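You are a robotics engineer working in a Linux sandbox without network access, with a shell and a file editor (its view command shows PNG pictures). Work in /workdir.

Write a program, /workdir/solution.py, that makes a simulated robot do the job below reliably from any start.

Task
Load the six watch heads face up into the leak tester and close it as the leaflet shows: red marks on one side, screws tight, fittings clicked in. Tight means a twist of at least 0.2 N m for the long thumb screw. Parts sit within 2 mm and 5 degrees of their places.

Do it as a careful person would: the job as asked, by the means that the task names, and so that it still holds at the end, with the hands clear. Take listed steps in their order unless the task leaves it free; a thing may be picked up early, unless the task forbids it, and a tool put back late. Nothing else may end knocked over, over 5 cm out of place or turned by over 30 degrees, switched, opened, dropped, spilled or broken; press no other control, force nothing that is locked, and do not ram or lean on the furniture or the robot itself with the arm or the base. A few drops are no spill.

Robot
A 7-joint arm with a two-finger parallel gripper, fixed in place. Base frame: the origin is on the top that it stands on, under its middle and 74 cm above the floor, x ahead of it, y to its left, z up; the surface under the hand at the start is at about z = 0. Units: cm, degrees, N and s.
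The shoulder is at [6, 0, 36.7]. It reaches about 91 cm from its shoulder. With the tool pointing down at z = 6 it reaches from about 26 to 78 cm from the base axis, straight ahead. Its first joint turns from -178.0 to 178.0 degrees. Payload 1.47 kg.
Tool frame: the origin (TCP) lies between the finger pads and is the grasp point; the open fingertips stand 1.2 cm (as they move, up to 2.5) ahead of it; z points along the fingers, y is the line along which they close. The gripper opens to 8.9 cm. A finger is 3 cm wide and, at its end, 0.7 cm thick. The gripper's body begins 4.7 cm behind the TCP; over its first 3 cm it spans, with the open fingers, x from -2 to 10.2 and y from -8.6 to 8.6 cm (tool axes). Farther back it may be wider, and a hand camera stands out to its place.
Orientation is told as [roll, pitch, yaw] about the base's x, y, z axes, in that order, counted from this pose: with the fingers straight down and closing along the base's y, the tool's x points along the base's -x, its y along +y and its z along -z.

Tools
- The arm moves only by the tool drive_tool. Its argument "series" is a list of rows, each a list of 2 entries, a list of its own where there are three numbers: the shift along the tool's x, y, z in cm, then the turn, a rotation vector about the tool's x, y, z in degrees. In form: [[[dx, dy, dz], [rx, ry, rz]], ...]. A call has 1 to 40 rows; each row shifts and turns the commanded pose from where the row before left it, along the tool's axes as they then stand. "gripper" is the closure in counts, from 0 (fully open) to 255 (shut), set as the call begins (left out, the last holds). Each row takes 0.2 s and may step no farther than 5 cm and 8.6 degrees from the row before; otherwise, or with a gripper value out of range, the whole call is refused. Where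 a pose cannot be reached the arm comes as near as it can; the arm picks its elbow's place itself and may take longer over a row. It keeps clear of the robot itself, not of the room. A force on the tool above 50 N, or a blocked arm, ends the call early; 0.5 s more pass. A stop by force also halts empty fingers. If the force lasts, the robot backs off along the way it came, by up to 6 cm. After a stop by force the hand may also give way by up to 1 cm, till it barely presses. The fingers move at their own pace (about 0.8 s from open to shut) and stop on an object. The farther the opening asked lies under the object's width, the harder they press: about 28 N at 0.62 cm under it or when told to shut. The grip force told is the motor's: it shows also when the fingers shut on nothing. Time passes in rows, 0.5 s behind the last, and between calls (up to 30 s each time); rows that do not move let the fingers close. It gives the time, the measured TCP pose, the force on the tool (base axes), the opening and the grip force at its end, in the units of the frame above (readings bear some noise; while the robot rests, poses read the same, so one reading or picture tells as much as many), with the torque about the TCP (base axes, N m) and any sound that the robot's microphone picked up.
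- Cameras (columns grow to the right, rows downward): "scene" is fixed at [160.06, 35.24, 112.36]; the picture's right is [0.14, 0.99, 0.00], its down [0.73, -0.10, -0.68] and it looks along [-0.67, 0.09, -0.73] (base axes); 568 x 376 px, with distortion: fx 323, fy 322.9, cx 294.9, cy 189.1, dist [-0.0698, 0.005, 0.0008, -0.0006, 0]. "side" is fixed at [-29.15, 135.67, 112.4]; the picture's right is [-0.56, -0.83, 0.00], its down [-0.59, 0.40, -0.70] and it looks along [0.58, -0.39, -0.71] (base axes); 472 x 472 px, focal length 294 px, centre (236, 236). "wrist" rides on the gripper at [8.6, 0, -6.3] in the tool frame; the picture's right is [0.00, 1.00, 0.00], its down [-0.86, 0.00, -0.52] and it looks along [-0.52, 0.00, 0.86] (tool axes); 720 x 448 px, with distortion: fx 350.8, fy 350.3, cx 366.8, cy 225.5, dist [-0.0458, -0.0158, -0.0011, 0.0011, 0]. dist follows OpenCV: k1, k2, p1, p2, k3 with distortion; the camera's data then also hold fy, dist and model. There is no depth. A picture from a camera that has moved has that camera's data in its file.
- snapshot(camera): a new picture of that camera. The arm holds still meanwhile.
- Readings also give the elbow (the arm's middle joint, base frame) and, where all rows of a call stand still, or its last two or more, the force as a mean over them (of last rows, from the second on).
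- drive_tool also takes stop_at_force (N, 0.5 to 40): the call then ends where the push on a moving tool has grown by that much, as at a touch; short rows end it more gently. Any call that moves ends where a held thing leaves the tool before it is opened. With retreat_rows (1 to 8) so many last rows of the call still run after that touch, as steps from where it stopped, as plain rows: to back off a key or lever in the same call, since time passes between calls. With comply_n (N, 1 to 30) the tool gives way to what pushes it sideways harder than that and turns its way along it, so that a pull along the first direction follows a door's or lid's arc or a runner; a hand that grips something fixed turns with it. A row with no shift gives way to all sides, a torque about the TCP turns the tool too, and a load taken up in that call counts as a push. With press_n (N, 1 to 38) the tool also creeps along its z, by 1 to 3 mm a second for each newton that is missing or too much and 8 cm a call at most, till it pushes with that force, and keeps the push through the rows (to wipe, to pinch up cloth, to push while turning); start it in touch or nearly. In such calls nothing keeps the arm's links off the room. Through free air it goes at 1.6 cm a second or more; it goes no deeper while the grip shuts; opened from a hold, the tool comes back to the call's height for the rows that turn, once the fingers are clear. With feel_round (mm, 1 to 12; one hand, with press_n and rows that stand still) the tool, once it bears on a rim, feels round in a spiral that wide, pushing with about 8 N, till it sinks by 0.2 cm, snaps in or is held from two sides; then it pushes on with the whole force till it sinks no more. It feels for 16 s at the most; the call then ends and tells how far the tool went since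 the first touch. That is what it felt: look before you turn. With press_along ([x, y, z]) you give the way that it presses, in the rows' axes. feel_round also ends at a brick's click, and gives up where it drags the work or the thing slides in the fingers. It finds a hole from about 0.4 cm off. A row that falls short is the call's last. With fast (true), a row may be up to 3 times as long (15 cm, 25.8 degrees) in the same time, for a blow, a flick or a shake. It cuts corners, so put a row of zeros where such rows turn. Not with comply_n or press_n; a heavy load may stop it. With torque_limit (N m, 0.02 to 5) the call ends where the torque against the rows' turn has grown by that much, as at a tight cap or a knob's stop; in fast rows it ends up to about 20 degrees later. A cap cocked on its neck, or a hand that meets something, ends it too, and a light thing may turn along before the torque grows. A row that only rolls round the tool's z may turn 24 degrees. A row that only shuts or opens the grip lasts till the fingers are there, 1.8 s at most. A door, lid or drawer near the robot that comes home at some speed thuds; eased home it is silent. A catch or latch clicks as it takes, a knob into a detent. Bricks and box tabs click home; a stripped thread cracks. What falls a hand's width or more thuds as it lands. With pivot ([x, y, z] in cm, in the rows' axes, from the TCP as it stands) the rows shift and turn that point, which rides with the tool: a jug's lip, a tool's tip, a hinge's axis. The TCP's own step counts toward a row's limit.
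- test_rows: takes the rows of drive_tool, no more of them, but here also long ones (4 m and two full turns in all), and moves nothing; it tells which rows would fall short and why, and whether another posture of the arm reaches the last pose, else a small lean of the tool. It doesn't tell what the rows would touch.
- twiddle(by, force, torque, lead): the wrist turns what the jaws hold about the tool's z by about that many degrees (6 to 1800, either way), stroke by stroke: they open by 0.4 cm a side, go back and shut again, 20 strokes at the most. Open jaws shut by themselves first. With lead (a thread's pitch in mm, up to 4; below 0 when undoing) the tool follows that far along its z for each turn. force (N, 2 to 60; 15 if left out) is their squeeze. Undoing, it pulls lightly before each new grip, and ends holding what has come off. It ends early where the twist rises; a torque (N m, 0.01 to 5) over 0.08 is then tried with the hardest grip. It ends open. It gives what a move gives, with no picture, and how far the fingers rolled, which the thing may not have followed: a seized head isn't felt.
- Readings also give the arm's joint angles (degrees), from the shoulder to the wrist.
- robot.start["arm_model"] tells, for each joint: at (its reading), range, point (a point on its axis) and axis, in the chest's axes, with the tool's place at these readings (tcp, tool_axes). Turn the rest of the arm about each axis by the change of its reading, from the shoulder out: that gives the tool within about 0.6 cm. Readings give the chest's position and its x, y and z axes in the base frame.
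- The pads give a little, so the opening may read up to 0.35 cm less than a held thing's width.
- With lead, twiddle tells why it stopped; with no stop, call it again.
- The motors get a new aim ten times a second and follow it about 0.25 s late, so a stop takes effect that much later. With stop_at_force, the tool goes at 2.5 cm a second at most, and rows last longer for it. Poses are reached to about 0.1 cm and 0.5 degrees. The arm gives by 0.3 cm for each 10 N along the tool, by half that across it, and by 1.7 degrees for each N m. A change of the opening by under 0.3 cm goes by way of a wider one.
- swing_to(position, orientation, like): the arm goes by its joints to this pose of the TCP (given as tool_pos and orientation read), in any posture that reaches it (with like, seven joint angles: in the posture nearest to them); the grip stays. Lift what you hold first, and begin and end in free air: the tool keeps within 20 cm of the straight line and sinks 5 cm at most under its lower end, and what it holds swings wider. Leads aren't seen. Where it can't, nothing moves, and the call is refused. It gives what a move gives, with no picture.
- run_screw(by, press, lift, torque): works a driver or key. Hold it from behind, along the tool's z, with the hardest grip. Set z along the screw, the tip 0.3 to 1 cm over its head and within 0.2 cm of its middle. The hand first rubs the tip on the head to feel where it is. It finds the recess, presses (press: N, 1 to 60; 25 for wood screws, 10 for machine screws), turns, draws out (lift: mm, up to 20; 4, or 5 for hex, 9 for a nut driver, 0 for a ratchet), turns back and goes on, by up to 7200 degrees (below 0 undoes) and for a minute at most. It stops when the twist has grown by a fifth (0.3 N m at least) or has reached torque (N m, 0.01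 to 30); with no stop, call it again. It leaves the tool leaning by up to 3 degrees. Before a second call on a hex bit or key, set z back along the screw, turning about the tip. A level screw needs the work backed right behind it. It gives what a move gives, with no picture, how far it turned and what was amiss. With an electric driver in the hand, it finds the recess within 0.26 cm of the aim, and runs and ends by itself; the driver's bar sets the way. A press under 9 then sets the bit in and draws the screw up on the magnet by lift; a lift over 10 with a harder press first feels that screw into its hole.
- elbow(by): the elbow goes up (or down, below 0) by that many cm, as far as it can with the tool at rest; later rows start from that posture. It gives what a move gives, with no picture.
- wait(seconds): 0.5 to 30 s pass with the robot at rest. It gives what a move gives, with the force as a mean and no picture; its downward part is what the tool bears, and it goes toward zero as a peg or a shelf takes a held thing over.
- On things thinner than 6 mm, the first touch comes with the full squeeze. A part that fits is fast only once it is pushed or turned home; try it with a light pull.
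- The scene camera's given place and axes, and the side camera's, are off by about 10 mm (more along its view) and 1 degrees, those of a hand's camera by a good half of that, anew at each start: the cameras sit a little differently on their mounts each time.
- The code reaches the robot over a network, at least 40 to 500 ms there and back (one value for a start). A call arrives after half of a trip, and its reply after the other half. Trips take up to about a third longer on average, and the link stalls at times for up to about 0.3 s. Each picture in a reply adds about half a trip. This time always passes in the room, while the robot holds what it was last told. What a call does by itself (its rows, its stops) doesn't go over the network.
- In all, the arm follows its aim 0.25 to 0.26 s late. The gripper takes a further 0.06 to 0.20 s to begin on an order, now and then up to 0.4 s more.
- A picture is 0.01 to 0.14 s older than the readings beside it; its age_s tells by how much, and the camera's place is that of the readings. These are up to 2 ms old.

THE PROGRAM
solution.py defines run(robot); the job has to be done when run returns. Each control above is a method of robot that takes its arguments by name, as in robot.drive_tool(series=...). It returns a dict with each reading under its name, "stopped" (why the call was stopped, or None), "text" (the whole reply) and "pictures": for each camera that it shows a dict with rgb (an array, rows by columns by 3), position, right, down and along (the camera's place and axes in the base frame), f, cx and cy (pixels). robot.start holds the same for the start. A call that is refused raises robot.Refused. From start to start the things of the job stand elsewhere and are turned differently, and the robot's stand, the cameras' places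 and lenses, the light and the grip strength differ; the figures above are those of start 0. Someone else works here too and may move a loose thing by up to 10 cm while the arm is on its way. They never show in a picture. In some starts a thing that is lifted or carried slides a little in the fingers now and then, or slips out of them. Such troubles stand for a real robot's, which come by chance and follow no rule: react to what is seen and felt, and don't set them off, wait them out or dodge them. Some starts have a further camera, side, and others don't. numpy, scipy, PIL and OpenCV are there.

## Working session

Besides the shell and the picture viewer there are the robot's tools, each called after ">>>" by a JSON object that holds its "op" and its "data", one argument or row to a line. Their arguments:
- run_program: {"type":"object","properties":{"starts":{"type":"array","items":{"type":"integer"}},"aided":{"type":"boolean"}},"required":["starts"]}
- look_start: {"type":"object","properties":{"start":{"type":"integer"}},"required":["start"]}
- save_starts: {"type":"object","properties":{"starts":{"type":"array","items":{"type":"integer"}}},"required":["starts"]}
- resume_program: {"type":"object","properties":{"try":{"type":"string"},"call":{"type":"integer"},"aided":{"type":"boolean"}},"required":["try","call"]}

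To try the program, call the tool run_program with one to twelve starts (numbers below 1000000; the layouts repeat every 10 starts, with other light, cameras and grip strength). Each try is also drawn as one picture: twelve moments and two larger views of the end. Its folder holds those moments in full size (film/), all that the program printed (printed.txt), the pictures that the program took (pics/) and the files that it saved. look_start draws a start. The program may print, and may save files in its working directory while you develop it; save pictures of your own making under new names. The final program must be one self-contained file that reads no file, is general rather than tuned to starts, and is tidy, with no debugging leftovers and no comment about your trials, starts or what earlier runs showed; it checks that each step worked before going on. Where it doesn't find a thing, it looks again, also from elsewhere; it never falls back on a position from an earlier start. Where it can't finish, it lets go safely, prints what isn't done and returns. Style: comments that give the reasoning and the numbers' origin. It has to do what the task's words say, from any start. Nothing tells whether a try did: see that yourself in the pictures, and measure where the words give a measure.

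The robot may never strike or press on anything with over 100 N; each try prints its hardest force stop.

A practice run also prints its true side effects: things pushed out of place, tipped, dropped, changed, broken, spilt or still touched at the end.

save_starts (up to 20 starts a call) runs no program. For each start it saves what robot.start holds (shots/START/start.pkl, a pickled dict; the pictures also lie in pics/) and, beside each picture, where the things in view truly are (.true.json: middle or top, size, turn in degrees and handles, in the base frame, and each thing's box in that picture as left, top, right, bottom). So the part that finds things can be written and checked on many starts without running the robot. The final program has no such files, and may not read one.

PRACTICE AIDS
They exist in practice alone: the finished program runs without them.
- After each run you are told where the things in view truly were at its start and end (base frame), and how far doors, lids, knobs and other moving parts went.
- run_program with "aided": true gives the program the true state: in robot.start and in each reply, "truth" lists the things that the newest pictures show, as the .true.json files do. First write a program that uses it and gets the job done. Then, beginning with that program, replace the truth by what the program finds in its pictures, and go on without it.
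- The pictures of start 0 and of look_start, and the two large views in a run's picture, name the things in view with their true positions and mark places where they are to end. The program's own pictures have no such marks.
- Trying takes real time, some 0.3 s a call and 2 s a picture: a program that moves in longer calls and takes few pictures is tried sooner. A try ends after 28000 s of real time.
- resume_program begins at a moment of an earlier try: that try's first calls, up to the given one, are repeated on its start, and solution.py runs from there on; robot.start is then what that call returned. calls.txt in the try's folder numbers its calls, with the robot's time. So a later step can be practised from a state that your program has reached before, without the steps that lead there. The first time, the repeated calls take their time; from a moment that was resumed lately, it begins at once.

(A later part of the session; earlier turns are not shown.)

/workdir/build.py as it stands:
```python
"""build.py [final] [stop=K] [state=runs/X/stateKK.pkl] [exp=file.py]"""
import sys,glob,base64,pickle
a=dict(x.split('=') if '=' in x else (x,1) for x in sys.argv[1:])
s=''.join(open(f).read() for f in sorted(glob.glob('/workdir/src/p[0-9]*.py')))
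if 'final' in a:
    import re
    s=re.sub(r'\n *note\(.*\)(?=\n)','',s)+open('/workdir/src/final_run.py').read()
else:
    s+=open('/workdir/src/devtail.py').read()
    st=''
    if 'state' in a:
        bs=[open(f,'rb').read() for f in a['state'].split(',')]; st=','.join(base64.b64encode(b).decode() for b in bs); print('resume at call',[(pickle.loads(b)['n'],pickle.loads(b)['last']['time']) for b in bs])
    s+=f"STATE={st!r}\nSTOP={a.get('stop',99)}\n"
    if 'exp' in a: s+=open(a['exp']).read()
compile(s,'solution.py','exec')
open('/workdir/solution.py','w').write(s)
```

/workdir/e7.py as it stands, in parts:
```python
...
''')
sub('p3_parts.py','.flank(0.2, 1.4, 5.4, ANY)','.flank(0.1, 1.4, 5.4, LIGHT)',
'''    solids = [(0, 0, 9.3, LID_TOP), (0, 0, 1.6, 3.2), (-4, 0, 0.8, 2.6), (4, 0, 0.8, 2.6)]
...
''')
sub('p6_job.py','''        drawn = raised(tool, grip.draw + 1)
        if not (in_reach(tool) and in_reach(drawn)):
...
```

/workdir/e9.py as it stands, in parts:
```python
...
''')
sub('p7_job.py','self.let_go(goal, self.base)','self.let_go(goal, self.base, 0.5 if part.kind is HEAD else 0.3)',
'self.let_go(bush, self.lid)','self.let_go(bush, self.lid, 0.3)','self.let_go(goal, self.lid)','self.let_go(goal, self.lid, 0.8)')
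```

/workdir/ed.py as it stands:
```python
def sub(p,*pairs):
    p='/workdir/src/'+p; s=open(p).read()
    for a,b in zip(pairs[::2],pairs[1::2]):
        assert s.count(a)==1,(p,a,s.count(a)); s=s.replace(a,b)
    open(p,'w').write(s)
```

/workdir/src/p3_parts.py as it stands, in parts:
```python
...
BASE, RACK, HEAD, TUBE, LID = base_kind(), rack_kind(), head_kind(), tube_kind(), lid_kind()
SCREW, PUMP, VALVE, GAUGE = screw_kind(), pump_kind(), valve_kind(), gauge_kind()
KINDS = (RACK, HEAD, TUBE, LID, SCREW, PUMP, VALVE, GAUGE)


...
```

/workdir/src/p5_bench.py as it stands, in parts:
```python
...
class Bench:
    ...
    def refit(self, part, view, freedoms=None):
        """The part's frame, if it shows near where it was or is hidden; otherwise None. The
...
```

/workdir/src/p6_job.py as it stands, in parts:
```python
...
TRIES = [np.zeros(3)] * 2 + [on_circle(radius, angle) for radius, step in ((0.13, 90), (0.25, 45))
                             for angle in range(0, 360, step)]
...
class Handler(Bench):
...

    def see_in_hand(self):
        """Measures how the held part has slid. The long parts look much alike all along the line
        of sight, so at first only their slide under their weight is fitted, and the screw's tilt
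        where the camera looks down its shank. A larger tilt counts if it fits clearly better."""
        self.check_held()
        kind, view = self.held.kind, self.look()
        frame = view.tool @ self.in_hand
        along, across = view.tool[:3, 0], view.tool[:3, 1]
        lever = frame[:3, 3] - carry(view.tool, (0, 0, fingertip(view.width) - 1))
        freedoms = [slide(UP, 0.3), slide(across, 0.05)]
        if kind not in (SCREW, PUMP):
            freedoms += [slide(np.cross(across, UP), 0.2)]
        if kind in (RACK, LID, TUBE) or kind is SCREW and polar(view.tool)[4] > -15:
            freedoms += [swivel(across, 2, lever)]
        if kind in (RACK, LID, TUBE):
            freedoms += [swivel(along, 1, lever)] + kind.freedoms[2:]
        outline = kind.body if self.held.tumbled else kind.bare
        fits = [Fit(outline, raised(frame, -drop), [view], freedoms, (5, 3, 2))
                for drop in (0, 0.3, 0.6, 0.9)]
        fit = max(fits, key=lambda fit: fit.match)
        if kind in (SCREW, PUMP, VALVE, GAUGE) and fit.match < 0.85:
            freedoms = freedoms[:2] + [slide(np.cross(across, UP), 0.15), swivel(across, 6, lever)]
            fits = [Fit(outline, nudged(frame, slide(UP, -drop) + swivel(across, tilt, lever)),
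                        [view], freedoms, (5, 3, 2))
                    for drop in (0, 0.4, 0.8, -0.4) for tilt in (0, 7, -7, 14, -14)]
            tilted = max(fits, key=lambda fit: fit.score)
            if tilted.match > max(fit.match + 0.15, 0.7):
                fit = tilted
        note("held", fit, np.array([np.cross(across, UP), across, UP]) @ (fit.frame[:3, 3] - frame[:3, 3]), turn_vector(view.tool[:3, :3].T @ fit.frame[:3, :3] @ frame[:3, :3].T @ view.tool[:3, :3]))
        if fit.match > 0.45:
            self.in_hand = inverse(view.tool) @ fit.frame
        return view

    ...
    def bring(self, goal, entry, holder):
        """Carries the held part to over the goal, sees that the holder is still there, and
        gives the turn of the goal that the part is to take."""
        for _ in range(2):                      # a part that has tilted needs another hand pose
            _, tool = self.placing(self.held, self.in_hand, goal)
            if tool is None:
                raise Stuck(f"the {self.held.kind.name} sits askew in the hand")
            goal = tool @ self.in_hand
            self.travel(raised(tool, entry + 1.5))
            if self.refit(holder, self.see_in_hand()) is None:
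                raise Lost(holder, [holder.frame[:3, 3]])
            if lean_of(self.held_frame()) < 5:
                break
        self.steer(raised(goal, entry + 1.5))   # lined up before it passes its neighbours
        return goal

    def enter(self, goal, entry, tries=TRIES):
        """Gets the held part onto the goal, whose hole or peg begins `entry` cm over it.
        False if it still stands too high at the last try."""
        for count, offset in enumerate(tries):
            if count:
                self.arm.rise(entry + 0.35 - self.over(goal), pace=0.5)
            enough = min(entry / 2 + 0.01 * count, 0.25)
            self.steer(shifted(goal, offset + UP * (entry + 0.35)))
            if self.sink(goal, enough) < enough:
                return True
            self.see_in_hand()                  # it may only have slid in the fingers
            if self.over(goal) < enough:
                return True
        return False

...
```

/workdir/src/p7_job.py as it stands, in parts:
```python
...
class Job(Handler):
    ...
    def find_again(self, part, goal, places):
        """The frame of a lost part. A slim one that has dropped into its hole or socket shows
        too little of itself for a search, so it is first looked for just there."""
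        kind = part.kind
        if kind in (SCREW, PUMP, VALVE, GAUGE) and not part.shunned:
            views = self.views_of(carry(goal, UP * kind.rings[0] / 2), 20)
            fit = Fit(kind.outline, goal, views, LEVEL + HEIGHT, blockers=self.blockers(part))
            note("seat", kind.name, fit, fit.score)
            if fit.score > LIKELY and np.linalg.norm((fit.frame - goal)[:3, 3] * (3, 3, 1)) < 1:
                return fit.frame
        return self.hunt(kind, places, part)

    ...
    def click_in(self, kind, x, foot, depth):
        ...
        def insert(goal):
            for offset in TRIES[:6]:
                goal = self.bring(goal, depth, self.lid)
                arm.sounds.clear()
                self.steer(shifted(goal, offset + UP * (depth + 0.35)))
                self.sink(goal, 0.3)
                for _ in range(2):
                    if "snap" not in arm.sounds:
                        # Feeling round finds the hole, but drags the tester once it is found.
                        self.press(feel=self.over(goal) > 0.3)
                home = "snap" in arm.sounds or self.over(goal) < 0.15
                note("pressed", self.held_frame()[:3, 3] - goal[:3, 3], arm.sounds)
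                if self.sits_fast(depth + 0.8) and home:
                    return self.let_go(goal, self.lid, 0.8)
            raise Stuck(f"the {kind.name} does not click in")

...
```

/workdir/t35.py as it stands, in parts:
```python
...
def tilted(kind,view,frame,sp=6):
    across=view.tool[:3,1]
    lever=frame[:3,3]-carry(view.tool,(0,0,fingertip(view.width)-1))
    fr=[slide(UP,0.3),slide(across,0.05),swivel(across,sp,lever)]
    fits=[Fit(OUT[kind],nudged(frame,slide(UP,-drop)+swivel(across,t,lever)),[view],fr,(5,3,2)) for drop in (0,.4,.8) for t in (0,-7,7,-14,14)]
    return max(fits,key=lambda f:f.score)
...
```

```bash
cd /workdir && cat src/p4_arm.py
```

```text
# ----------------------------------------------------------------------------------------
# The arm
# ----------------------------------------------------------------------------------------

SHOULDER = np.array([6.0, 0.0, 36.7])
HIGH = 36.0                                     # a height that clears the leaflet with any load
STILL = [[0, 0, 0], [0, 0, 0]]                  # a row that lets 0.2 s pass


def hand_pose(place, yaw, pitch=0.0):
    """A tool pose with the fingers closing level. Pitch raises the camera's side."""
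    return pose(place, tool_axes([0, pitch, yaw]))


def azimuth(place):
    return np.degrees(np.arctan2(place[1] - SHOULDER[1], place[0] - SHOULDER[0]))


def polar(tool):
    """Azimuth, radius, height, roll, pitch and heading. At heading 0 the camera is on the far
    side and the last joint in the middle of its range."""
    place = tool[:3, 3]
    roll, pitch, yaw = orientation_of(tool)
    return np.array([azimuth(place), np.linalg.norm((place - SHOULDER)[:2]), place[2],
                     roll, pitch, wrap(yaw - azimuth(place) - 180)])


def from_polar(values):
    angle, radius, height, roll, pitch, heading = values
    return pose(SHOULDER * (1, 1, 0) + on_circle(radius, angle, height),
                tool_axes([roll, pitch, angle + 180 + heading]))


def arc(start, goal, pace=4.0):
    """Poses from start to goal round the first joint, so that the wrist never winds up."""
    first, change = polar(start), polar(goal) - polar(start)
    change[0] = wrap(change[0])
    length = np.hypot(np.linalg.norm(change[1:3]),
                      np.radians(change[0]) * (first[1] + max(change[1], 0)))
    angle = np.linalg.norm([change[3], change[4], change[0] + change[5]])
    count = int(max(length / pace, angle / 8)) + 1
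    return [from_polar(first + change * k / count) for k in range(1, count + 1)]


def line(start, goal, pace=4.0):
    shift, vector = goal[:3, 3] - start[:3, 3], turn_vector(goal[:3, :3] @ start[:3, :3].T)
    count = int(max(np.linalg.norm(shift) / pace, np.linalg.norm(vector) / 8)) + 1
    return [nudged(start, np.r_[shift, vector] * k / count) for k in range(1, count + 1)]


class Posture:
    """How the arm stands for a tool pose, with its elbow up. By the arm's model the wrist's axes
    meet 24.7 cm behind the TCP and 7.6 cm to the side, the links are 29.8 and 35.1 cm long, and
    the forearm rolls about an axis that is 12.75 degrees steeper than its link."""

    def __init__(self, tool):
        along = tool[:3, 2]
        flange = tool[:3, 3] - 24.7 * along - SHOULDER
        hinge = np.array([-flange[1], flange[0], 0])
        for _ in range(3):                      # wrist and roll depend on each other
            x, y, z = wrist = flange - 7.6 * unit(np.cross(along, hinge))
            stretch, outward = np.linalg.norm(wrist), np.array([x, y, 0]) / np.hypot(x, y)
            cosine = (stretch ** 2 + 35.1 ** 2 - 29.8 ** 2) / (2 * stretch * 35.1)
            slope = np.arcsin(z / stretch) - np.arccos(min(cosine, 1)) - np.radians(12.75)
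            sideways = np.array([-outward[1], outward[0], 0])
            under = outward * np.sin(slope) - UP * np.cos(slope)
            # A wrist that is straight, or bent back, has only some 8 degrees of sideways lean.
            roll = np.arctan2(along @ sideways, max(along @ under, 0) + 0.1)
            hinge = sideways * np.cos(roll) - under * np.sin(roll)
        self.wrist, self.stretch, self.roll = SHOULDER + wrist, stretch, abs(np.degrees(roll))
        # The elbow's limits keep the stretch between 13.4 and 64.9 cm. The roll uses up some of
        # the last joint's +-175 degrees. The hand must stay off the robot's column, and a low
        # wrist off its plinth.
        heading = wrap(yaw_of(tool) - azimuth(tool[:3, 3]) - 180)
        self.possible = (14.0 < stretch < 63.6 and self.roll < min(55, 150 - abs(heading))
                         and apart(tool, pose(SHOULDER)) > 11
                         and (self.wrist[2] > 20 or np.hypot(*self.wrist[:2]) > 24))


def in_reach(tool):
    return Posture(tool).possible


class Arm:
    """`tool` is the measured pose. `aim` is the commanded one, from which rows count."""

    def __init__(self, robot):
        self.robot = robot
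        self.sounds = []
        self._read(robot.start)
        self.aim = self.tool

    def _read(self, reply):
        self.reply = reply
        self.tool = pose(reply["tool_pos"], tool_axes(reply["orientation"]))
        self.width = reply["grip_width"]
        self.force = np.array(reply["ft_force"])
        self.joints = reply["joint angles"]
        self.sounds += re.findall("[a-z]+", str(reply.get("heard") or ""))

    def call(self, name, **arguments):
        """A control that moves the tool in a way of its own."""
        self._read(getattr(self.robot, name)(**arguments))
        self.aim = self.tool

    def miss(self):
        """How far the tool is from its aim, with 4 degrees counting as 1 cm."""
        miss = inverse(self.aim) @ self.tool
        return max(np.linalg.norm(miss[:3, 3]), np.linalg.norm(turn_vector(miss[:3, :3])) / 4)

    def take_bearings(self):
        """Each stop leaves the commanded pose a little off the one kept here. In free air the
        tool is within 0.1 cm and 0.5 degrees of it, so a larger miss is that drift."""
        if self.miss() > 0.17:
            self.aim = self.tool

    def follow(self, poses, rest=0, **options):
        """Drives through the poses and rests for some rows. False if it did not get there."""
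        steps = [inverse(a) @ b for a, b in zip([self.aim] + poses, poses)]
        rows = [[step[:3, 3].tolist(), turn_vector(step[:3, :3]).tolist()] for step in steps]
        rows += [STILL] * rest
        start, self.aim = self.aim, (poses or [self.aim])[-1]
        for first in range(0, len(rows), 40):
            self._read(self.robot.drive_tool(series=rows[first:first + 40], **options))
            stop = self.reply["stopped"] or ""
            if "as far along" in stop:          # a touch leaves the aim on the rows' line
                way = self.aim[:3, 3] - start[:3, 3]
                share = (self.aim[:3, 3] - self.tool[:3, 3]) @ way / (way @ way + 1e-9)
                self.aim = shifted(self.aim, -share * way)
                return False
            if stop or "out of reach" in self.reply["text"]:
                self.aim = self.tool
                return False
        if self.miss() > 0.5:                   # near its limits the arm lags
            self._read(self.robot.drive_tool(series=[STILL] * 3))
        return self.miss() < 0.8

    def move(self, goal, pace=4.0, **options):
        return self.follow(line(self.aim, goal, pace), **options)

    def rise(self, by, **options):
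        return self.move(raised(self.aim, by), **options)

    def fingers(self, width):
        """Sets the opening, which falls by 0.0357 cm a count from 9 cm. 0 grips."""
        counts = 255 if width == 0 else int(np.clip((9.0 - width) / 0.0357, 0, 255))
        self.follow([], rest=1, gripper=counts)

    def swing(self, goal):
        """Goes to the goal by the joints, with the elbow over the line to the hand and the wrist
        unwound, where every joint has room. False if there is no such way."""
        angle, _, _, _, _, heading = polar(goal)
        try:
            self.call("swing_to", position=goal[:3, 3].tolist(),
                      orientation=orientation_of(goal).tolist(),
                      like=[float(angle), 0, 0, 120, 0, 40, float(-heading)])
        except self.robot.Refused:
            return False
        if not self.reply["stopped"]:
            self.aim = goal
        return not self.reply["stopped"]

    def steer(self, goal):
        """The joints stick by 1 mm or so, and each small move shakes them loose, so the miss
        that is measured is made up for in small moves."""
        self.move(goal, 0.5)
        for _ in range(3):
            miss = (goal[:3, 3] - self.tool[:3, 3]) * (1, 1, 0)
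            if np.linalg.norm(miss) < 0.06:
                break
            self.move(shifted(self.aim, 0.6 * miss))

    def straighten(self):
        """The elbow drifts sideways as the hand turns, and in the end into a joint's limit.
        Raising it as far as it goes brings it back over the line to the hand."""
        if abs(self.joints[2]) > 15:
            self._read(self.robot.elbow(by=20))

    def twisted(self):
        """Passing a singular posture can turn the shoulder or the wrist right over."""
        return max(abs(self.joints[2]), abs(self.joints[4])) > 90

    def climb(self):
        self.rise(max(HIGH - self.aim[2, 3], 0))

    def untwist(self, goal):
        """Swings into a plain posture over the goal. That can take the hand far off its line,
        so it is done at a height that clears the leaflet."""
        self.climb()
        options = (raised(goal, HIGH - goal[2, 3]),
                   from_polar([azimuth(self.aim[:3, 3]), 44, HIGH, 0, 0, 0]))
        return any(map(self.swing, filter(in_reach, options)))

    def unwind(self):
        """Rolls the last joint back to the middle of its range."""
        count = int(abs(self.joints[6]) / 8) + 1
        self.follow([spun(self.aim, -self.joints[6] * k / count) for k in range(1, count + 1)])


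def askew(tool, frame):
    """The sine of the angle by which the pads are out of square with a part's axis."""
    return abs(tool[:3, 1] @ frame[:3, 2])


class Grip:
    """How a kind of part is held. width: between the pads. low: the fingers' lowest corner over
    the part's foot. play: how much wider the fingers open. draw: the lift that frees it from
    its holder. offset: the held wall's distance from the part's middle. A small part is held
    `waist` cm from its foot once it has tumbled, and is laid down leaning by `lie` degrees."""

    def __init__(self, width, low, play, draw, offset=0.0, waist=None, lie=None):
        self.width, self.low, self.play, self.draw = width, low, play, draw
        self.offset, self.waist, self.lie = offset, waist, lie

    def tool(self, frame, yaw, pitch, side=1):
        """The tool's pose on a part. A pitched finger holds the part close to its low corner,
        so that little of its depth is lost."""
        edge = -np.clip(pitch / 12, -1, 1) * (self.low < 3)
        height = self.low + (FINGER_HALF - abs(edge)) * np.sin(np.radians(abs(pitch)))
        tool = frame @ hand_pose(UP * height, yaw, pitch)
        return tool @ pose([-edge, side * self.offset, -fingertip(self.width)])

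    def opening(self, tool, frame):
        """The play covers 15 degrees askew. Beyond that, the pads' corners need more room."""
        return self.width + self.play + round(6 * max(askew(tool, frame) - 0.26, 0), 1)

    def hold(self, tool, frame):
        """A part's frame in the tool's, once the pads have turned it square about its waist."""
        in_hand = inverse(tool) @ frame
        axis, waist = in_hand[:3, 2], self.waist or 0
        hinge = unit(np.cross((0, 1, 0), axis))
        axes = turn(hinge * np.degrees(np.arcsin(axis[1]))) @ in_hand[:3, :3]
        return pose(in_hand[:3, 3] + waist * (axis - axes[:, 2]), axes)

    def rise(self, lean):
        """How high the middle of the waist, which is about 1 cm long, stands over its support."""
        return self.width / 2 * np.sin(np.radians(lean)) + 0.5 * abs(np.cos(np.radians(lean)))

    def support(self, frame):
        """The height of what the part rests on."""
        if self.waist and tumbled(frame):
            return carry(frame, UP * self.waist)[2] - self.rise(lean_of(frame))
        return frame[2, 3]

    def tool_across(self, frame, yaw, pitch):
        """The tool's pose on a tumbled part. The pads reach up to 0.5 cm past the waist's middle,
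        and have it as far from their low corner as leaves that 0.2 cm over the support."""
        depth, angle = self.rise(lean_of(frame)) - 0.2, np.radians(abs(pitch))
        bite = min(0.5, 0.7 * depth)
        inset = min((depth - bite * np.cos(angle)) / (np.sin(angle) + 1e-6), FINGER_HALF)
        tool = hand_pose(carry(frame, UP * self.waist), yaw, pitch)
        return tool @ pose([np.sign(pitch) * (FINGER_HALF - inset), 0,
                            bite - fingertip(self.width)])


GRIPS = {RACK: Grip(1.6, 0.68, 1.2, 1.5),
         TUBE: Grip(0.6, 3.5, 1.2, 1.5, offset=5.29),
         LID: Grip(3.2, 1.8, 1.2, 1.5),
         HEAD: Grip(3.9, 0.33, 0.7, 1.5, waist=0.5, lie=30),
         SCREW: Grip(2.55, 5.6, 1.2, 7.0, waist=6.5, lie=81),
         PUMP: Grip(2.0, 2.3, 1.5, 2.0, waist=3.8, lie=88),
         VALVE: Grip(1.75, 1.4, 1.2, 2.0, waist=2.3, lie=88),
         GAUGE: Grip(4.1, 1.6, 1.0, 2.0, waist=2.5, lie=48)}
```

```bash
cd /workdir && cat drop.py; echo -------; cat dropfit.py; echo -------; cat t38.py; echo ------; cat sm.sh lg.sh; echo; cat fin.py; cat mk.py
```

```text
# practice harness: each small part is let fall once on its way; a failed part is skipped
import random, os
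PLAN = globals().get('PLAN', (0, 1, 2, 4, 5, 6, 7, 8, 9, 10))
DROPPED = globals().get('DROPPED', (HEAD, SCREW, PUMP, VALVE, GAUGE))
FLIP = globals().get('FLIP', 0); TIMES = globals().get('TIMES', 1); HEADS = globals().get('HEADS', 3)
_follow, _bring, _install, _steps = Arm.follow, Job.bring, Job.install, Job.steps
RNG = random.Random()
def follow(self, poses, rest=0, **o):
    kind = self.__dict__.pop('doom', None)
    if kind is None or len(poses) < 3: return _follow(self, poses, rest, **o)
    k = RNG.randrange(max(1, int(len(poses) * globals().get('LATE', 0))), len(poses) - 1)
    _follow(self, poses[:k])
    if kind is HEAD and RNG.random() < FLIP:
        t = polar(self.aim); t[2] = max(t[2] + 4, 11); t[4] = 55 if t[1] > 35 else -40
        _follow(self, arc(self.aim, from_polar(t))); poses = poses[:k] + [self.aim]
    note('DROP', kind.name, self.tool[:3, 3])
    _follow(self, poses[k:k + 3], gripper=int((9 - GRIPS[kind].width - 1) / 0.0357))
    return _follow(self, poses[k + 3:], rest=3, gripper=255)
def bring(self, goal, entry, holder):
    if self.held.kind in DROPPED and getattr(self.held, 'dropped', 0) < TIMES:
        self.held.dropped = getattr(self.held, 'dropped', 0) + 1; self.arm.doom = self.held.kind
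    return _bring(self, goal, entry, holder)
def install(self, part, holder, seat, insert):
    try:
        _install(self, part, holder, seat, insert); note('OK', part.kind.name)
    except Trouble as t:
        note('FAIL', part.kind.name, t, traceback.format_exc()[-300:].replace('\n', ' '))
        if self.held: self.release(part.kind)
        part.fitted = True; part.frame = pose((100, 100, 0))
    return part
def steps(self):
    S = _steps(self)
    def guard(k):
        def go():
            if k not in PLAN: return
            try: S[k][1]()
            except Trouble as t: note('FAIL step', k, t)
        return go
    return [(n, guard(k)) for k, (n, _) in enumerate(S)]
def tighten(self):
    for n in (0, 1, 2, 3):
        if self.screws[n].frame[0, 3] < 99 and n < 2: self.drive_screw(n, 2900)
def load_rack(self, level):
    rack = self.stack(self.next_part(RACK), pose(UP * level), 0.7)
    seats = [inverse(self.base.frame) @ rack.frame @ pose(pocket) for pocket in POCKETS]
    for seat in seats[:HEADS]: self.stack(self.next_part(HEAD), seat, 0.3)
Arm.follow, Job.bring, Job.install, Job.steps, Job.tighten, Job.load_rack = follow, bring, install, steps, tighten, load_rack
-------
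# practice harness: each fitting is let fall once early on its way; a failed part is skipped
import random
DROPPED = globals().get('DROPPED', (PUMP, VALVE, GAUGE)); EARLY = globals().get('EARLY', 0.7)
_follow, _bring, _install = Arm.follow, Job.bring, Job.install
RNG = random.Random()
def follow(self, poses, rest=0, **o):
    kind = self.__dict__.pop('doom', None)
    if kind is None or len(poses) < 3: return _follow(self, poses, rest, **o)
    k = RNG.randrange(1, max(2, int(len(poses) * EARLY)))
    _follow(self, poses[:k])
    note('DROP', kind.name, self.tool[:3, 3])
    _follow(self, poses[k:k + 2], gripper=int((9 - GRIPS[kind].width - 1) / 0.0357))
    return _follow(self, poses[k + 2:], rest=3, gripper=255)
def bring(self, goal, entry, holder):
    if self.held.kind in DROPPED and not getattr(self.held, 'dropped', 0):
        self.held.dropped = 1; self.arm.doom = self.held.kind
    return _bring(self, goal, entry, holder)
def install(self, part, holder, seat, insert):
    t0 = time.time()
    try:
        _install(self, part, holder, seat, insert); note('OK', part.kind.name, time.time() - t0)
    except Trouble as t:
        note('FAIL', part.kind.name, t, time.time() - t0)
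        if self.held: self.release(part.kind)
        part.fitted = True; part.frame = pose((100, 100, 0))
    return part
Arm.follow, Job.bring, Job.install = follow, bring, install
-------
__name__='x'
exec(open('/workdir/t34.py').read())
class A: pass
def see(kind,v,bel):
    j=Job.__new__(Job); j.held=Part(kind,np.eye(4)); j.in_hand=inverse(v.tool)@bel; j.check_held=lambda:None; j.look=lambda:v
    j.see_in_hand(); return v.tool@j.in_hand
for kind in (PUMP,VALVE,GAUGE,SCREW):
    N=nominal(kind); N=N[::max(len(N)//25,1)]; print(kind.name,len(N))
    for t,d in ((0,0),(0,.6),(5,.3),(-5,.3),(12,.6),(-12,.6),(12,0),(-12,0)):
        row=[]
        for h,v,f in N:
            across=v.tool[:3,1]; f=raised(f,h['dd'][2]); pv=carry(v.tool,(0,0,fingertip(v.width)-1.2))
            bel=nudged(f,swivel(across,t,f[:3,3]-pv)); bel=bel@pose(UP*d)
            e=see(kind,v,bel)[:3,3]-f[:3,3]; row.append(e@np.cross(across,UP))
        print(f'{t:3d} {d}',np.round(np.array(row)*10).astype(int))
------
# summary of a batch
for d in /workdir/runs/$1*; do echo "== $(basename $d) last: $(grep STEP $d/log.txt | tail -1)"; sh /workdir/lg.sh $(basename $d) | grep -E 'SLIP|LOST|UNTW|closer.*ZZ|leant|passed its limit|blocked|drive.*OOR|thud|crack|Trouble|Error' | sed -e 's/array(//g' | cut -c1-190; done
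# lg.sh [run] : compact log
d=$(ls -d /workdir/runs/${1:-}* | tail -1); echo $d
sed -e 's/ T\[[^]]*\]//' -e 's/ q\[[^]]*\]//' -e 's/ t[0-9]* p/ p/' -e 's/the force on the tool changed by as much as was asked; the commanded pose now lies on the rows line,as far along as the tool got/SF/' $d/log.txt

# offline helpers for final-build runs
exec(open('/workdir/dev.py').read())
import json
def fviews(name,mount=None,width=8.87):
    d=glob.glob('/workdir/runs/'+name+'*')[0]
    fs=sorted(glob.glob(d+'/pics/*_wrist.png'),key=lambda f:int(f.split('/')[-1].split('_')[0]))
    mount=np.eye(4) if mount is None else mount
    out=[]
    for f in fs:
        p=json.load(open(f[:-4]+'.json')); p['rgb']=cv2.imread(f)[:,:,::-1]
        out.append(View(p,width,mount))
    return out
def calib(V,first=2):
    fits=[Fit(BASE.outline,f.frame,[V[first]],BASE.freedoms+HEIGHT) for f in search(BASE,[V[first]],(10,6,3,2))]
    f=max(fits,key=lambda f:f.score).frame; f=raised(f,-f[2,3])
    fit=Fit(BASE.outline,f,V[first:first+6],BASE.freedoms,(30,20,12,6,3,2,2),calibrate=True)
    return fit
import sys,glob,cv2,numpy as np
d=glob.glob('/workdir/runs/'+sys.argv[1]+'*')[0]
fs=sorted(glob.glob(d+'/pics/*_wrist.png'),key=lambda f:int(f.split('/')[-1].split('_')[0]))
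a,b=int(sys.argv[2]),int(sys.argv[3]); cols=int(sys.argv[4]) if len(sys.argv)>4 else 3
sc=float(sys.argv[5]) if len(sys.argv)>5 else 0.66
ims=[]
for k,f in enumerate(fs):
    if a<=k<b:
        im=cv2.resize(cv2.imread(f),None,fx=sc,fy=sc,interpolation=cv2.INTER_AREA); cv2.putText(im,f"{k}:{f.split('/')[-1][:-10]}",(5,18),0,0.6,(0,255,0),2); ims.append(im)
while len(ims)%cols: ims.append(ims[0]*0)
cv2.imwrite(sys.argv[6] if len(sys.argv)>6 else '/workdir/v/m.png',np.vstack([np.hstack(ims[i:i+cols]) for i in range(0,len(ims),cols)]))
print(len(fs))
```

```bash
cd /workdir && cat src/p1_base.py; sed -n 1,330p src/p2_vision.py
```

```text
"""Load six watch heads into the leak tester and close it, in the leaflet's order:
rack, three heads, rack, three heads, tube, lid, four screws, pump, valve, gauge.

Everything is found with the hand camera, by laying the parts' known outlines over its
pictures. Units are cm, degrees and N. A pose is a 4 x 4 matrix in the base frame.
"""
import contextlib
import functools
import itertools
import re

import cv2
import numpy as np
from scipy.ndimage import gaussian_filter1d
from scipy.spatial.transform import Rotation


class Trouble(Exception):
    """A step did not work, and trying again did not help."""


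class Stuck(Trouble):
    """The part in the hand does not go into its place."""


class Lost(Trouble):
    """A part is not where it should be. It is likeliest to lie near one of `places`."""

    def __init__(self, part, places):
        super().__init__(f"the {part.kind.name} keeps getting away")
        self.part, self.places = part, places


# ----------------------------------------------------------------------------------------
# Poses
# ----------------------------------------------------------------------------------------

UP = np.array([0.0, 0.0, 1.0])
FINGERS_DOWN = np.diag([-1.0, 1.0, -1.0])       # the tool's axes at orientation [0, 0, 0]


def wrap(angle, period=360.0):
    return (angle + period / 2) % period - period / 2


def unit(v):
    return v / np.linalg.norm(v, axis=-1, keepdims=True)


def turn(vector):
    """The rotation matrix of a rotation vector in degrees."""
    return cv2.Rodrigues(np.radians(np.asarray(vector, float)))[0]


def turn_vector(matrix):
    return Rotation.from_matrix(matrix).as_rotvec(degrees=True)


def pose(place, axes=np.eye(3)):
    result = np.eye(4)
    result[:3, :3], result[:3, 3] = axes, place
    return result


def upright(place, yaw=0.0):
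    return pose(place, turn(UP * yaw))


def spun(frame, angle):
    """A frame turned about its own z axis."""
    return frame @ upright((0, 0, 0), angle)


def leaning(place, toward, lean, pivot):
    """The frame of a part whose top leans toward an azimuth, and whose axis passes through
    `place` at `pivot` cm from its foot. Its y axis is level."""
    axes = turn(UP * toward) @ turn((0, lean, 0))
    return pose(place - pivot * axes[:, 2], axes)


def shifted(frame, by):
    return pose(frame[:3, 3] + by, frame[:3, :3])


def raised(frame, by):
    return shifted(frame, UP * by)


def carry(frame, points):
    """Points given in a frame, told in the frame's parent."""
    return np.asarray(points, float) @ frame[:3, :3].T + frame[:3, 3]


def inverse(frame):
    return pose(-frame[:3, :3].T @ frame[:3, 3], frame[:3, :3].T)


def yaw_of(frame):
    """Works for parts and for the tool, whose y axis stays level in this job."""
    return np.degrees(np.arctan2(-frame[0, 1], frame[1, 1]))


def lean_of(frame):
    return np.degrees(np.arccos(np.clip(frame[2, 2], -1, 1)))


def tumbled(frame):
    """Whether a part leans too far to be gripped as if it stood."""
    return lean_of(frame) > 25


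def apart(a, b):
    """The level distance between two poses."""
    return np.linalg.norm(a[:2, 3] - b[:2, 3])


def tool_axes(orientation):
    return Rotation.from_euler("xyz", orientation, degrees=True).as_matrix() @ FINGERS_DOWN


def orientation_of(frame):
    return Rotation.from_matrix(frame[:3, :3] @ FINGERS_DOWN).as_euler("xyz", degrees=True)


def on_circle(radius, angle, z=0.0):
    return np.array([radius * np.cos(np.radians(angle)), radius * np.sin(np.radians(angle)), z])


# ----------------------------------------------------------------------------------------
# The hand
# ----------------------------------------------------------------------------------------

# The hand camera's data-sheet pose in the tool frame (columns: right, down, along).
CAMERA = pose([8.6, 0, -6.3],
              np.array([[0, 1, 0], [-0.8557, 0, -0.5175], [-0.5175, 0, 0.8557]]).T)
FINGER_HALF = 1.5                               # a finger is 3 cm wide


def fingertip(width):
    """How far the tips stand ahead of the TCP. They swing on 5.5 cm links, which gives the
    data sheet's 1.2 cm when open and 2.5 cm at most."""
    return np.sqrt(5.5 ** 2 - (width / 2 - 0.9) ** 2) - 3.0


def finger_outline(width, side, profile):
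    """Tool-frame points of one finger, from (thickness, distance behind the tip) pairs."""
    return np.array([[x, side * (width / 2 + thick), fingertip(width) - back]
                     for x in (-FINGER_HALF, 0, FINGER_HALF) for thick, back in profile])


@functools.lru_cache()
def hand_points(width):
    """Points on the hand's underside: fingers, knuckles, body and camera. The body's are
    the data sheet's (it begins 4.7 cm behind the TCP and reaches out to x = 10.2)."""
    profile = [(0, 0), (0.7, 0), (1.2, 1), (1.3, 2.2), (1.6, 3.5), (2.9, 4.3), (4.15, 5.2)]
    body = [[x, y, -4.7] for x in (-2, 0, 2) for y in np.linspace(-5.5, 5.5, 9)]
    camera = [[x, y, -4.7] for x in np.linspace(3.2, 10.4, 7) for y in np.linspace(-3, 3, 5)]
    back = [[x, y, -7.7] for x in (-4, 11) for y in (-4, -2, 0, 2, 4)]
    back += [on_circle(5, angle, z) for angle in range(0, 360, 45) for z in (-11, -15, -25)]
    return np.vstack([finger_outline(width, 1, profile), finger_outline(width, -1, profile),
                      body, camera, back])


# ----------------------------------------------------------------------------------------
# Outlines, and laying them over pictures
# ----------------------------------------------------------------------------------------

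# Mixes of red, green and blue. An edge is told by the mix that falls from inside to outside.
LIGHT = np.array([1, 1, 1]) / 3
RED = np.array([1.0, -1, 0])
DEEP_RED = np.array([0.5, -1, 0])               # also tells red in shadow from lit wood
BLUE = np.array([-1.0, 0, 1])
SMOKY = np.array([-1.2, 0.8, -0.15])            # greener and darker
CREAM = np.array([0.7, 0.7, -0.7])              # yellower and lighter
# Cream is only yellower than steel that glares. This weight outdoes the black seal close by.
YELLOW = np.array([3.0, 3, -6])
BRASS = np.array([0.3, 0.3, -1])
ANY = np.zeros(3)                               # any change of colour will do
# The side of a rim that shows to a camera over it. From under it, the other side shows.
ALL, NEAR, FAR = 0, 1, -1


class Outline:
    """The edges of a part in its own frame: z up, the origin under its middle."""

    def __init__(self):
        self.rows = np.zeros((0, 13))           # point, normal, tangent, mix, side
        self.flanks = []                        # cylinders on the axis whose sides show as edges
        self.solids = []                        # upright cylinders that hide what is behind

    def _add(self, points, normals, mix, side):
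        n = len(points)
        self.rows = np.vstack([self.rows, np.c_[points, normals, np.cross(UP, normals),
                                                np.tile(mix, (n, 1)), np.full(n, side)]])
        return self

    def rim(self, centre, radius, mix, side=ALL, count=48):
        normals = np.array([on_circle(1, a) for a in np.arange(count) * 360 / count])
        return self._add(centre + radius * normals, normals, mix, side)

    def box(self, centre, half_x, half_y, mix, side=ALL, count=20):
        half = np.array([half_x, half_y, 0])
        for normal in np.array([[1, 0, 0], [0, 1, 0], [-1, 0, 0], [0, -1, 0]]):
            along = np.linspace(-0.85, 0.85, count)[:, None] * np.cross(UP, normal)
            self._add(centre + (normal + along) * half, np.tile(normal, (count, 1)), mix, side)
        return self

    def post(self, radius, low, high, mix, count=48):
        """A cylinder of one colour on the part's axis: only its silhouette shows."""
        self.rim(UP * high, radius, mix, FAR, count).rim(UP * low, radius, mix, NEAR, count)
        return self.flank(radius, low, high, mix).solid(0, 0, radius, low, high)

    def flank(self, radius, low, high, mix):
        self.flanks.append((radius, low, high, mix))
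        return self

    def solid(self, x, y, radius, low, high):
        self.solids.append((x, y, radius, low, high))
        return self

    def middle(self):
        return (self.rows[:, 2].min() + self.rows[:, 2].max()) / 2

    def seen_from(self, eye):
        """The rows that show from a point of the part's frame. Marks on its top blur together
        unless they are seen from 15 degrees over it."""
        rays = unit(eye - self.rows[:, :3])
        facing = np.sum(rays * self.rows[:, 3:6], axis=1) * np.sign(rays[:, 2])
        side = self.rows[:, 12]
        rows = [self.rows[np.where(side == ALL, rays[:, 2] > 0.25, facing * side > 0.02)]]
        distance = np.hypot(eye[0], eye[1])
        for radius, low, high, mix in self.flanks:
            count = int(7 * (high - low) * distance / np.hypot(distance, eye[2] - high))
            for sign in (1, -1) if distance > 2 * radius and count > 1 else ():
                angle = np.arctan2(eye[1], eye[0]) + sign * np.arccos(radius / distance)
                normal = on_circle(1, np.degrees(angle))
                rows.append(np.c_[normal * radius + np.linspace(UP * (low + 0.1),
                                                                UP * (high - 0.1), count),
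                                  np.tile(np.r_[normal, UP, mix, ALL], (count, 1))])
        rows = np.vstack(rows)
        return rows[~hidden(rows[:, :3], eye, self.solids, -0.03)]

    def drawn(self, frame, eye, project):
        """The rows that show of a part in this frame, where `project` puts them in a picture,
        and the outward directions across the edges there."""
        rows = self.seen_from(carry(inverse(frame), eye))
        pixels, outward, along = [
            project(carry(frame, rows[:, :3] + 0.01 * step))
            for step in (0, rows[:, 3:6] - rows[:, 12:] * UP, rows[:, 6:9])]
        across = unit((along - pixels)[:, ::-1] * (1, -1) + 1e-9)
        return rows, pixels, across * np.sign(np.sum(across * (outward - pixels), axis=1))[:, None]


def hidden(points, eye, solids, margin):
    """Which points lie behind one of the upright cylinders (x, y, radius, low, high)."""
    result = np.zeros(len(points), bool)
    ray = eye - points
    for x, y, radius, low, high in solids:
        enter, leave = np.sort([(z - points[:, 2]) / ray[:, 2] for z in (low + 0.02, high - 0.02)],
                               axis=0)
        offset = (x, y) - points[:, :2]
        nearest = np.sum(offset * ray[:, :2], axis=1) / (np.sum(ray[:, :2] ** 2, axis=1) + 1e-9)
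        nearest = np.clip(nearest, np.maximum(enter, 0), np.maximum(leave, 0))
        miss = np.linalg.norm(offset - nearest[:, None] * ray[:, :2], axis=1)
        result |= (leave > 0) & (miss < radius + margin)
    return result


class View:
    """A picture of the hand camera. `mount` is the camera's true pose within its told one; all
    views share this one array, so that the calibration also corrects earlier views."""

    def __init__(self, picture, width, mount):
        self.rgb = picture["rgb"].astype(np.float32)
        self.lens = picture
        axes = np.array([picture["right"], picture["down"], picture["along"]]).T
        self.told = pose(picture["position"], Rotation.from_matrix(axes).as_matrix())
        self.tool = self.told @ inverse(CAMERA)
        self.mount = mount
        self.width = width

    @property
    def camera(self):
        return self.told @ self.mount

    def project(self, points, camera=None):
        """Pixels of base-frame points; far outside the picture for what is out of view."""
        local = carry(inverse(self.camera if camera is None else camera), points)
        depth = np.maximum(local[..., 2], 1e-3)
        x, y = local[..., 0] / depth, local[..., 1] / depth
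        r2 = x * x + y * y
        k1, k2, p1, p2, k3 = self.lens["dist"]
        gain = 1 + r2 * (k1 + r2 * (k2 + r2 * k3))
        u = self.lens["f"] * (x * gain + 2 * p1 * x * y + p2 * (r2 + 2 * x * x))
        v = self.lens["fy"] * (y * gain + p1 * (r2 + 2 * y * y) + 2 * p2 * x * y)
        pixels = np.stack([u + self.lens["cx"], v + self.lens["cy"]], axis=-1)
        pixels[r2 > 2.2] = -1000                # past the corners the lens formula folds back
        return pixels

    def free(self):
        """255 where the fingers do not cover the picture."""
        mask = np.zeros(self.rgb.shape[:2], np.uint8)
        mask[4:-4, 4:-4] = 255
        for side, profile in itertools.product((1, -1), (
                [(-0.05, -0.05), (0.95, -0.05), (-0.05, 4), (1.1, 4)],
                [(-0.05, 3), (2.0, 3), (-0.05, 5.5), (2.8, 5.5)])):
            corners = self.project(carry(self.tool, finger_outline(self.width, side, profile)))
            hull = cv2.convexHull(corners[corners[:, 0] > -999].astype(np.int32))
            if hull is not None:
                cv2.fillConvexPoly(mask, hull, 0)
        return cv2.erode(mask, np.ones((5, 5), np.uint8))

    def sample(self, pixels, image=None, method=cv2.INTER_LINEAR):
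        pixels = pixels.astype(np.float32)
        return cv2.remap(self.rgb if image is None else image,
                         pixels[..., 0], pixels[..., 1], method)

    def edges(self, outline, frame, reach, blockers):
        """Searches `reach` pixels across each edge of the outline for the steepest fall of its
        colour mix. Gives the points, where they were seen, the search's direction, and how
        many points were in view."""
        eye = self.camera[:3, 3]
        rows, pixels, across = outline.drawn(frame, eye, self.project)
        shows = ~hidden(carry(frame, rows[:, :3]), eye, blockers, 0.15)
        if len(rows):
            shows &= self.sample(pixels[None], self.free())[0] == 255
        rows, pixels, across = rows[shows], pixels[shows], across[shows]
        if not len(rows):
            return rows[:, :3], pixels, pixels, 0
        steps = np.arange(-reach - 2, reach + 2.01, 0.25)
        profile = self.sample(pixels[:, None] + steps[:, None] * across[:, None],
                              method=cv2.INTER_CUBIC)
        slope = 4 * gaussian_filter1d(profile, 2.5, axis=1, order=1)     # levels per pixel
        mix = rows[:, None, 9:12]
        fall = np.where(mix.any(axis=2), -np.sum(slope * mix, axis=2),
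                        np.linalg.norm(slope, axis=2) / 1.7)
        fall = np.where((mix == CREAM).all(axis=2), np.maximum(fall, -slope @ YELLOW), fall)
        fall *= 1 - 0.4 * (steps / (reach + 2)) ** 2                     # nearer edges first
        best = np.argmax(fall[:, 8:-8], axis=1) + 8
        before, peak, after = [fall[np.arange(len(best)), best + k] for k in (-1, 0, 1)]
        found = (peak >= before) & (peak >= after) & (peak > 3)          # grain stays under 3
        bend = np.minimum(before - 2 * peak + after, -1e-6)
        offset = steps[best] + 0.125 * (before - after) / bend           # the parabola's top
        seen = pixels + offset[:, None] * across
        return rows[found, :3], seen[found], across[found], len(rows)


def slide(direction, spread):
    """A way in which a fit may move a part, scaled to how far it is likely to."""
    return np.r_[np.asarray(direction) * spread, 0, 0, 0]


def swivel(axis, spread, lever=np.zeros(3)):
    """The same for a turn; `lever` runs from the pivot to the part's origin."""
    return np.r_[np.cross(np.radians(axis * spread), lever), axis * spread]


def nudged(frame, twist):
    return pose(frame[:3, 3] + twist[:3], turn(twist[3:]) @ frame[:3, :3])


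LEVEL = [slide((1, 0, 0), 2), slide((0, 1, 0), 2)]
SPIN = [swivel(UP, 10)]
HEIGHT = [slide(UP, 1)]
LEAN = [swivel(axis, 5) for axis in np.eye(3)[:2]]


class Fit:
    """Moves an outline along `freedoms` until it lies on the edges in the views. With
    `calibrate`, the camera's mount is fitted too. `match` is the share of the points in view
    that end within a pixel of an edge; `count` is the number of points in view. `score` is
    the match marked down for few points, which can fit by chance. `evidence`, hits less
    misses, tells which of several outlines explains more of the pictures."""

    def __init__(self, outline, frame, views, freedoms, reaches=(6, 3, 2), blockers=(),
                 calibrate=False):
        twists = np.array(freedoms).reshape(-1, 6)
        mount = views[0].mount
        first_mount = mount.copy()

        def state(x):
            # The data sheet has the mount off by about 0.6 cm and 0.6 degrees.
            return (nudged(frame, x[:len(twists)] @ twists),
                    nudged(first_mount, 0.6 * x[len(twists):]) if calibrate else first_mount)

        def misses(x):
            part, camera = state(x)
            return np.concatenate([
                np.sum((view.project(carry(part, points), view.told @ camera) - seen) * across, 1)
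                for view, (points, seen, across, _) in zip(views, edges)])

        x = np.zeros(len(twists) + 6 * calibrate)
        for reach in reaches:
            edges = [view.edges(outline, state(x)[0], reach, blockers) for view in views]
            for _ in range(4 if len(x) else 0):
                # Gauss-Newton with Cauchy weights. Neighbouring points err together, so each
                # counts as good to a pixel only, against the freedoms' likely spread.
                miss = misses(x)
                slopes = np.array([(misses(x + 1e-3 * e) - miss) / 1e-3 for e in np.eye(len(x))])
                weighted = slopes / (1 + (miss / max(0.4, reach / 4)) ** 2)
                x -= np.linalg.solve(weighted @ slopes.T + np.eye(len(x)), weighted @ miss + x)
            mount[:] = state(x)[1]
        self.frame = state(x)[0]
        self.count = sum(edge[3] for edge in edges)
        # The outlines are good to 0.5 mm, which is more than a pixel from close up.
        distance = min(np.linalg.norm((view.camera - self.frame)[:3, 3]) for view in views)
        slack = max(1, 0.07 * views[0].lens["f"] / distance)
        hits = np.sum(np.abs(misses(x)) < slack)
        self.match, self.score = hits / max(self.count, 1), hits / (self.count + 20)
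        self.evidence = hits - (self.count - hits)


def ring_places(views, height, rings, limit):
    """The likeliest places of a round part. Each view is laid flat on the plane at `height`,
    where the part's rings (radius, colour mix) are true circles. A place scores by the share
    of them along which the mix falls outward, averaged over the views that show it."""
    cell = 0.15
    eyes = np.array([view.camera[:2, 3] for view in views])
    xs, ys = [np.arange(eyes[:, k].min() - 42, eyes[:, k].max() + 42, cell) for k in (0, 1)]
    grid = np.dstack(np.meshgrid(xs, ys) + (np.full((len(ys), len(xs)), height),))
    total, cover = np.zeros((2,) + grid.shape[:2], np.float32)
    for view in views:
        pixels = view.project(grid)
        shows = (view.sample(pixels, view.free()) == 255).astype(np.float32)
        shows *= np.linalg.norm(grid - view.camera[:3, 3], axis=2) < 60  # too coarse beyond
        flat = cv2.GaussianBlur(view.sample(pixels), (0, 0), 1.0)
        for radius, mix in rings:
            span = np.arange(-int(radius / cell) - 3, int(radius / cell) + 4) * cell
            offsets = np.meshgrid(span, span)
            distance = np.hypot(*offsets) + 1e-6
            band = np.exp(-((distance - radius) / cell) ** 2)
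            band /= band.sum() * len(rings)
            tone = flat @ mix.astype(np.float32)
            slopes = [cv2.Sobel(tone, -1, 1 - k, k, scale=1 / 8) for k in (0, 1)]
            weight = shows / np.sqrt(slopes[0] ** 2 + slopes[1] ** 2 + 3 ** 2)
            for slope, offset in zip(slopes, offsets):
                total -= cv2.filter2D(slope * weight, -1, band * offset / distance)
            cover += cv2.filter2D(shows, -1, band)
    score = total / (cover + 0.4)               # a place barely seen must not win by chance
    places = []
    for _ in range(limit):
        row, column = np.unravel_index(np.argmax(score), score.shape)
        if score[row, column] < 0.25:
            break
        places.append(grid[row, column])
        cv2.circle(score, (int(column), int(row)), int(1.5 * rings[0][0] / cell), 0, -1)
    return places


def edge_field(flat, mix):
    """For each cell of a picture a complex number, up to 1 long, that points the way in which
    the mix falls. For ANY the two ways across an edge are made one, by doubling the angle."""
    slopes = cv2.Sobel(flat, -1, 1, 0, scale=1 / 8) + 1j * cv2.Sobel(flat, -1, 0, 1, scale=1 / 8)
    if mix.any():
        fall = -slopes @ mix.astype(np.float32)
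        return fall / np.sqrt(np.abs(fall) ** 2 + 3 ** 2)
    return np.sum(slopes ** 2, axis=2) / np.sum(np.abs(slopes) ** 2 + 3 ** 2, axis=2)


def likely_poses(outline, frames, view, limit):
    """The likeliest poses of a part within 15 cm of where `frames` try out its attitudes. The
    view is laid flat on the plane through the outline's middle, where a shift of the part is
    a shift of its picture, so that each attitude is tried at all places at once."""
    cell, size, border = 0.2, 150, 40
    eye, middle = view.camera[:3, 3], carry(frames[0], UP * outline.middle())
    span = (np.arange(size + 2 * border) - size // 2 - border) * cell
    pixels = view.project(middle + np.dstack(np.meshgrid(span, span, 0)))
    shows = view.sample(pixels, view.free()) == 255
    flat = cv2.GaussianBlur(view.sample(pixels), (0, 0), 1.0)

    def flatten(points):
        on_plane = eye + (points - eye) * (middle[2] - eye[2]) / (points[:, 2:] - eye[2])
        return (on_plane - middle)[:, :2] / cell + border

    fields, scores = {}, np.zeros((len(frames), size, size), np.float32)
    for frame, score in zip(frames, scores):
        rows, cells, across = [every[::2] for every in outline.drawn(frame, eye, flatten)]
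        cells = np.clip(np.rint(cells).astype(int), 0, 2 * border)
        for mix, (x, y), way in zip(map(tuple, rows[:, 9:12]), cells, across @ (1, -1j)):
            if mix not in fields:
                fields[mix] = edge_field(flat, np.array(mix)) * shows
            weight = np.complex64(way if any(mix) else way ** 2) / (len(rows) + 10)
            score += (fields[mix][y:y + size, x:x + size] * weight).real
    best, poses = scores.max(axis=0), []
    for _ in range(limit):
        y, x = np.unravel_index(np.argmax(best), best.shape)
        shift = np.array([x - size // 2, y - size // 2, 0]) * cell
        poses.append(shifted(frames[np.argmax(scores[:, y, x])], shift))
        cv2.circle(best, (int(x), int(y)), 4, 0, -1)
    return poses
```

```bash
cd /workdir && cp -r src src_old8 && cat > e21.py <<'EOF'
from ed import sub
sub('p6_job.py','''    def see_in_hand(self):
        """Measures how the held part has slid. The long parts look much alike all along the line
        of sight, so at first only their slide under their weight is fitted, and the screw's tilt
        where the camera looks down its shank. A larger tilt counts if it fits clearly better."""
''','''    def see_in_hand(self, doubted=False):
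        """Measures how the held part has slid. The long parts look much alike all along the line
        of sight, so at first only their slide under their weight is fitted, and the screw's tilt
        where the camera looks down its shank. A larger tilt counts if it fits clearly better,
        or just as well once the hold is `doubted` because the part has missed its hole."""
''',
'''        if kind in (SCREW, PUMP, VALVE, GAUGE) and fit.match < 0.85:
''','''        to_beat = max(fit.match + (-0.02 if doubted else 0.15), 0.7)
        if kind in SLIM and to_beat < 1:
''',
'''            if tilted.match > max(fit.match + 0.15, 0.7):
''','''            if tilted.match > to_beat:
''',
'''    def bring(self, goal, entry, holder):
''','''    def bring(self, goal, entry, holder, doubted=False):
''',
'''            if self.refit(holder, self.see_in_hand()) is None:
''','''            if self.refit(holder, self.see_in_hand(doubted)) is None:
''',
'''            self.see_in_hand()                  # it may only have slid in the fingers
''','''            self.see_in_hand(count == 1)        # it may only have slid in the fingers
''')
sub('p7_job.py','''        if kind in (SCREW, PUMP, VALVE, GAUGE) and not part.shunned:
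''','''        if kind in SLIM and not part.shunned:
''',
'''            for offset in TRIES[:6]:
                goal = self.bring(goal, depth, self.lid)
''','''            for count, offset in enumerate(TRIES[:6]):
                goal = self.bring(goal, depth, self.lid, count == 1)
''')
sub('p3_parts.py','''KINDS = (RACK, HEAD, TUBE, LID, SCREW, PUMP, VALVE, GAUGE)
''','''SLIM = (SCREW, PUMP, VALVE, GAUGE)              # these end in a shank or a stub
KINDS = (RACK, HEAD, TUBE, LID) + SLIM
''')
EOF
PYTHONPATH=. python3 e21.py && sed -e 's/j.see_in_hand()/j.see_in_hand(True)/' t38.py > t39.py && python3 build.py && time python3 t39.py
```

```text
hand pump 8
  0 0 [-1  1  1  1  1  0  0  1]
  0 0.6 [-3  0  1  1  0  1  0  1]
  5 0.3 [-5  0  1  0  0  1 -1  1]
 -5 0.3 [-2  0  1  1  0  1  0  1]
 12 0.6 [-3  0  0  0 -1  1  0  1]
-12 0.6 [0 1 1 0 2 1 0 2]
 12 0 [-2  0  1  0  0  0  0  1]
-12 0 [0 1 1 1 1 2 1 2]
bleed valve 17
  0 0 [ 1  1  1  0 -1  2  1 -3  0  0  1  1  1  2 -1  1  2]
  0 0.6 [-3  1  1  0  0  2  1  0  0  0  2  1  1  2 -2  1  2]
  5 0.3 [-3  1  1  0  1  2  0 -3  0  0  1  1  1  2 -2 -2  2]
 -5 0.3 [ 0  1  1  1  1  2  0 -2  2  0  2  1  1  2 -2  3  2]
 12 0.6 [ 0  0  1  0 -1  2  0 -2  0 -1  1  1  1  2 -2  0  2]
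-12 0.6 [ 0  1  1  1  4  2  1 -2  2  0  1  1  1  2  0  2  2]
 12 0 [-3  1  1  0 -1  2  0 -3  0  0  1  1  1  2 -2  1  2]
-12 0 [ 0  1  1  1  4  2  1 -2  2  0  2  2  1  2 -2  2  2]
pressure gauge 17
  0 0 [ 0 -1 -1  0 -3  0  0  1 -1  1  0  0  0  0 -1  0  0]
  0 0.6 [ 0 -1 -1  0 -3  0  0  0  0  0  0  0  0  0 -1  0  0]
  5 0.3 [-1 -1 -1  0 -1  0  0  0 -2  0  0 -1  0  0 -1  0  0]
 -5 0.3 [ 0  0 -1  1 -2  0  1  1 -1  0  0  0  1  0 -1  0  1]
 12 0.6 [-1 -1 -1  0 -2  0  0  0 -2  0 -1 -1  0  0 -1 -1 -1]
-12 0.6 [ 0  0  0  0  0  1  1  1 -1  1  0  0  1  0  0  0  1]
 12 0 [-1 -1 -1  0 -2 -1  0  0 -2  0 -1  0  0  0 -1  0  0]
-12 0 [ 1  0  0  1  0  1  1  1 -1  1  0  0  1  1  0  1  1]
thumb screw 30
  0 0 [ 1  8  0  0  0  1  1  0  2  0  0 10  2  1  2  1  1  1  0  1  1  1  1  1  1 10  0  0  1  0]
  0 0.6 [ 1  1  0  0  0  1  1  0  2  0  0  0  2  1  2  1  1  1  0  1  1  1  1  1  1 10  0  0  1  0]
  5 0.3 [ 1  9  0  0  0  1  1  0  2  0  0  0  2  1  2  1  1  1  0  1  1  1  1  1  1 10  0  0  1  0]
 -5 0.3 [ 1 10  0  0  0  1  1  0  2  0  0 10  2  1  2  1  1  1  0  1  1  1  1  1  1 10  0  0  1  0]
 12 0.6 [1 0 0 0 0 1 1 0 2 0 0 0 2 1 2 1 1 1 0 1 1 1 1 1 1 1 0 0 1 0]
-12 0.6 [ 9 10  0  0  0  1  7  0  2  0  3 10  9  1  2  5  1  5  7  1  1  9 10  1  1 10  0  0 10  0]
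 12 0 [1 0 0 0 0 1 1 0 2 0 0 0 2 1 2 1 1 1 0 1 1 1 1 1 1 1 0 0 1 0]
-12 0 [ 1 10  0  0  0  1  1  0  2  0  0 10  2  1  2  1  1  1  0  1  1  1 10 10  2 10  0  8 10  0]
real	1m28.356s
user	1m28.193s
sys	0m0.260s
```

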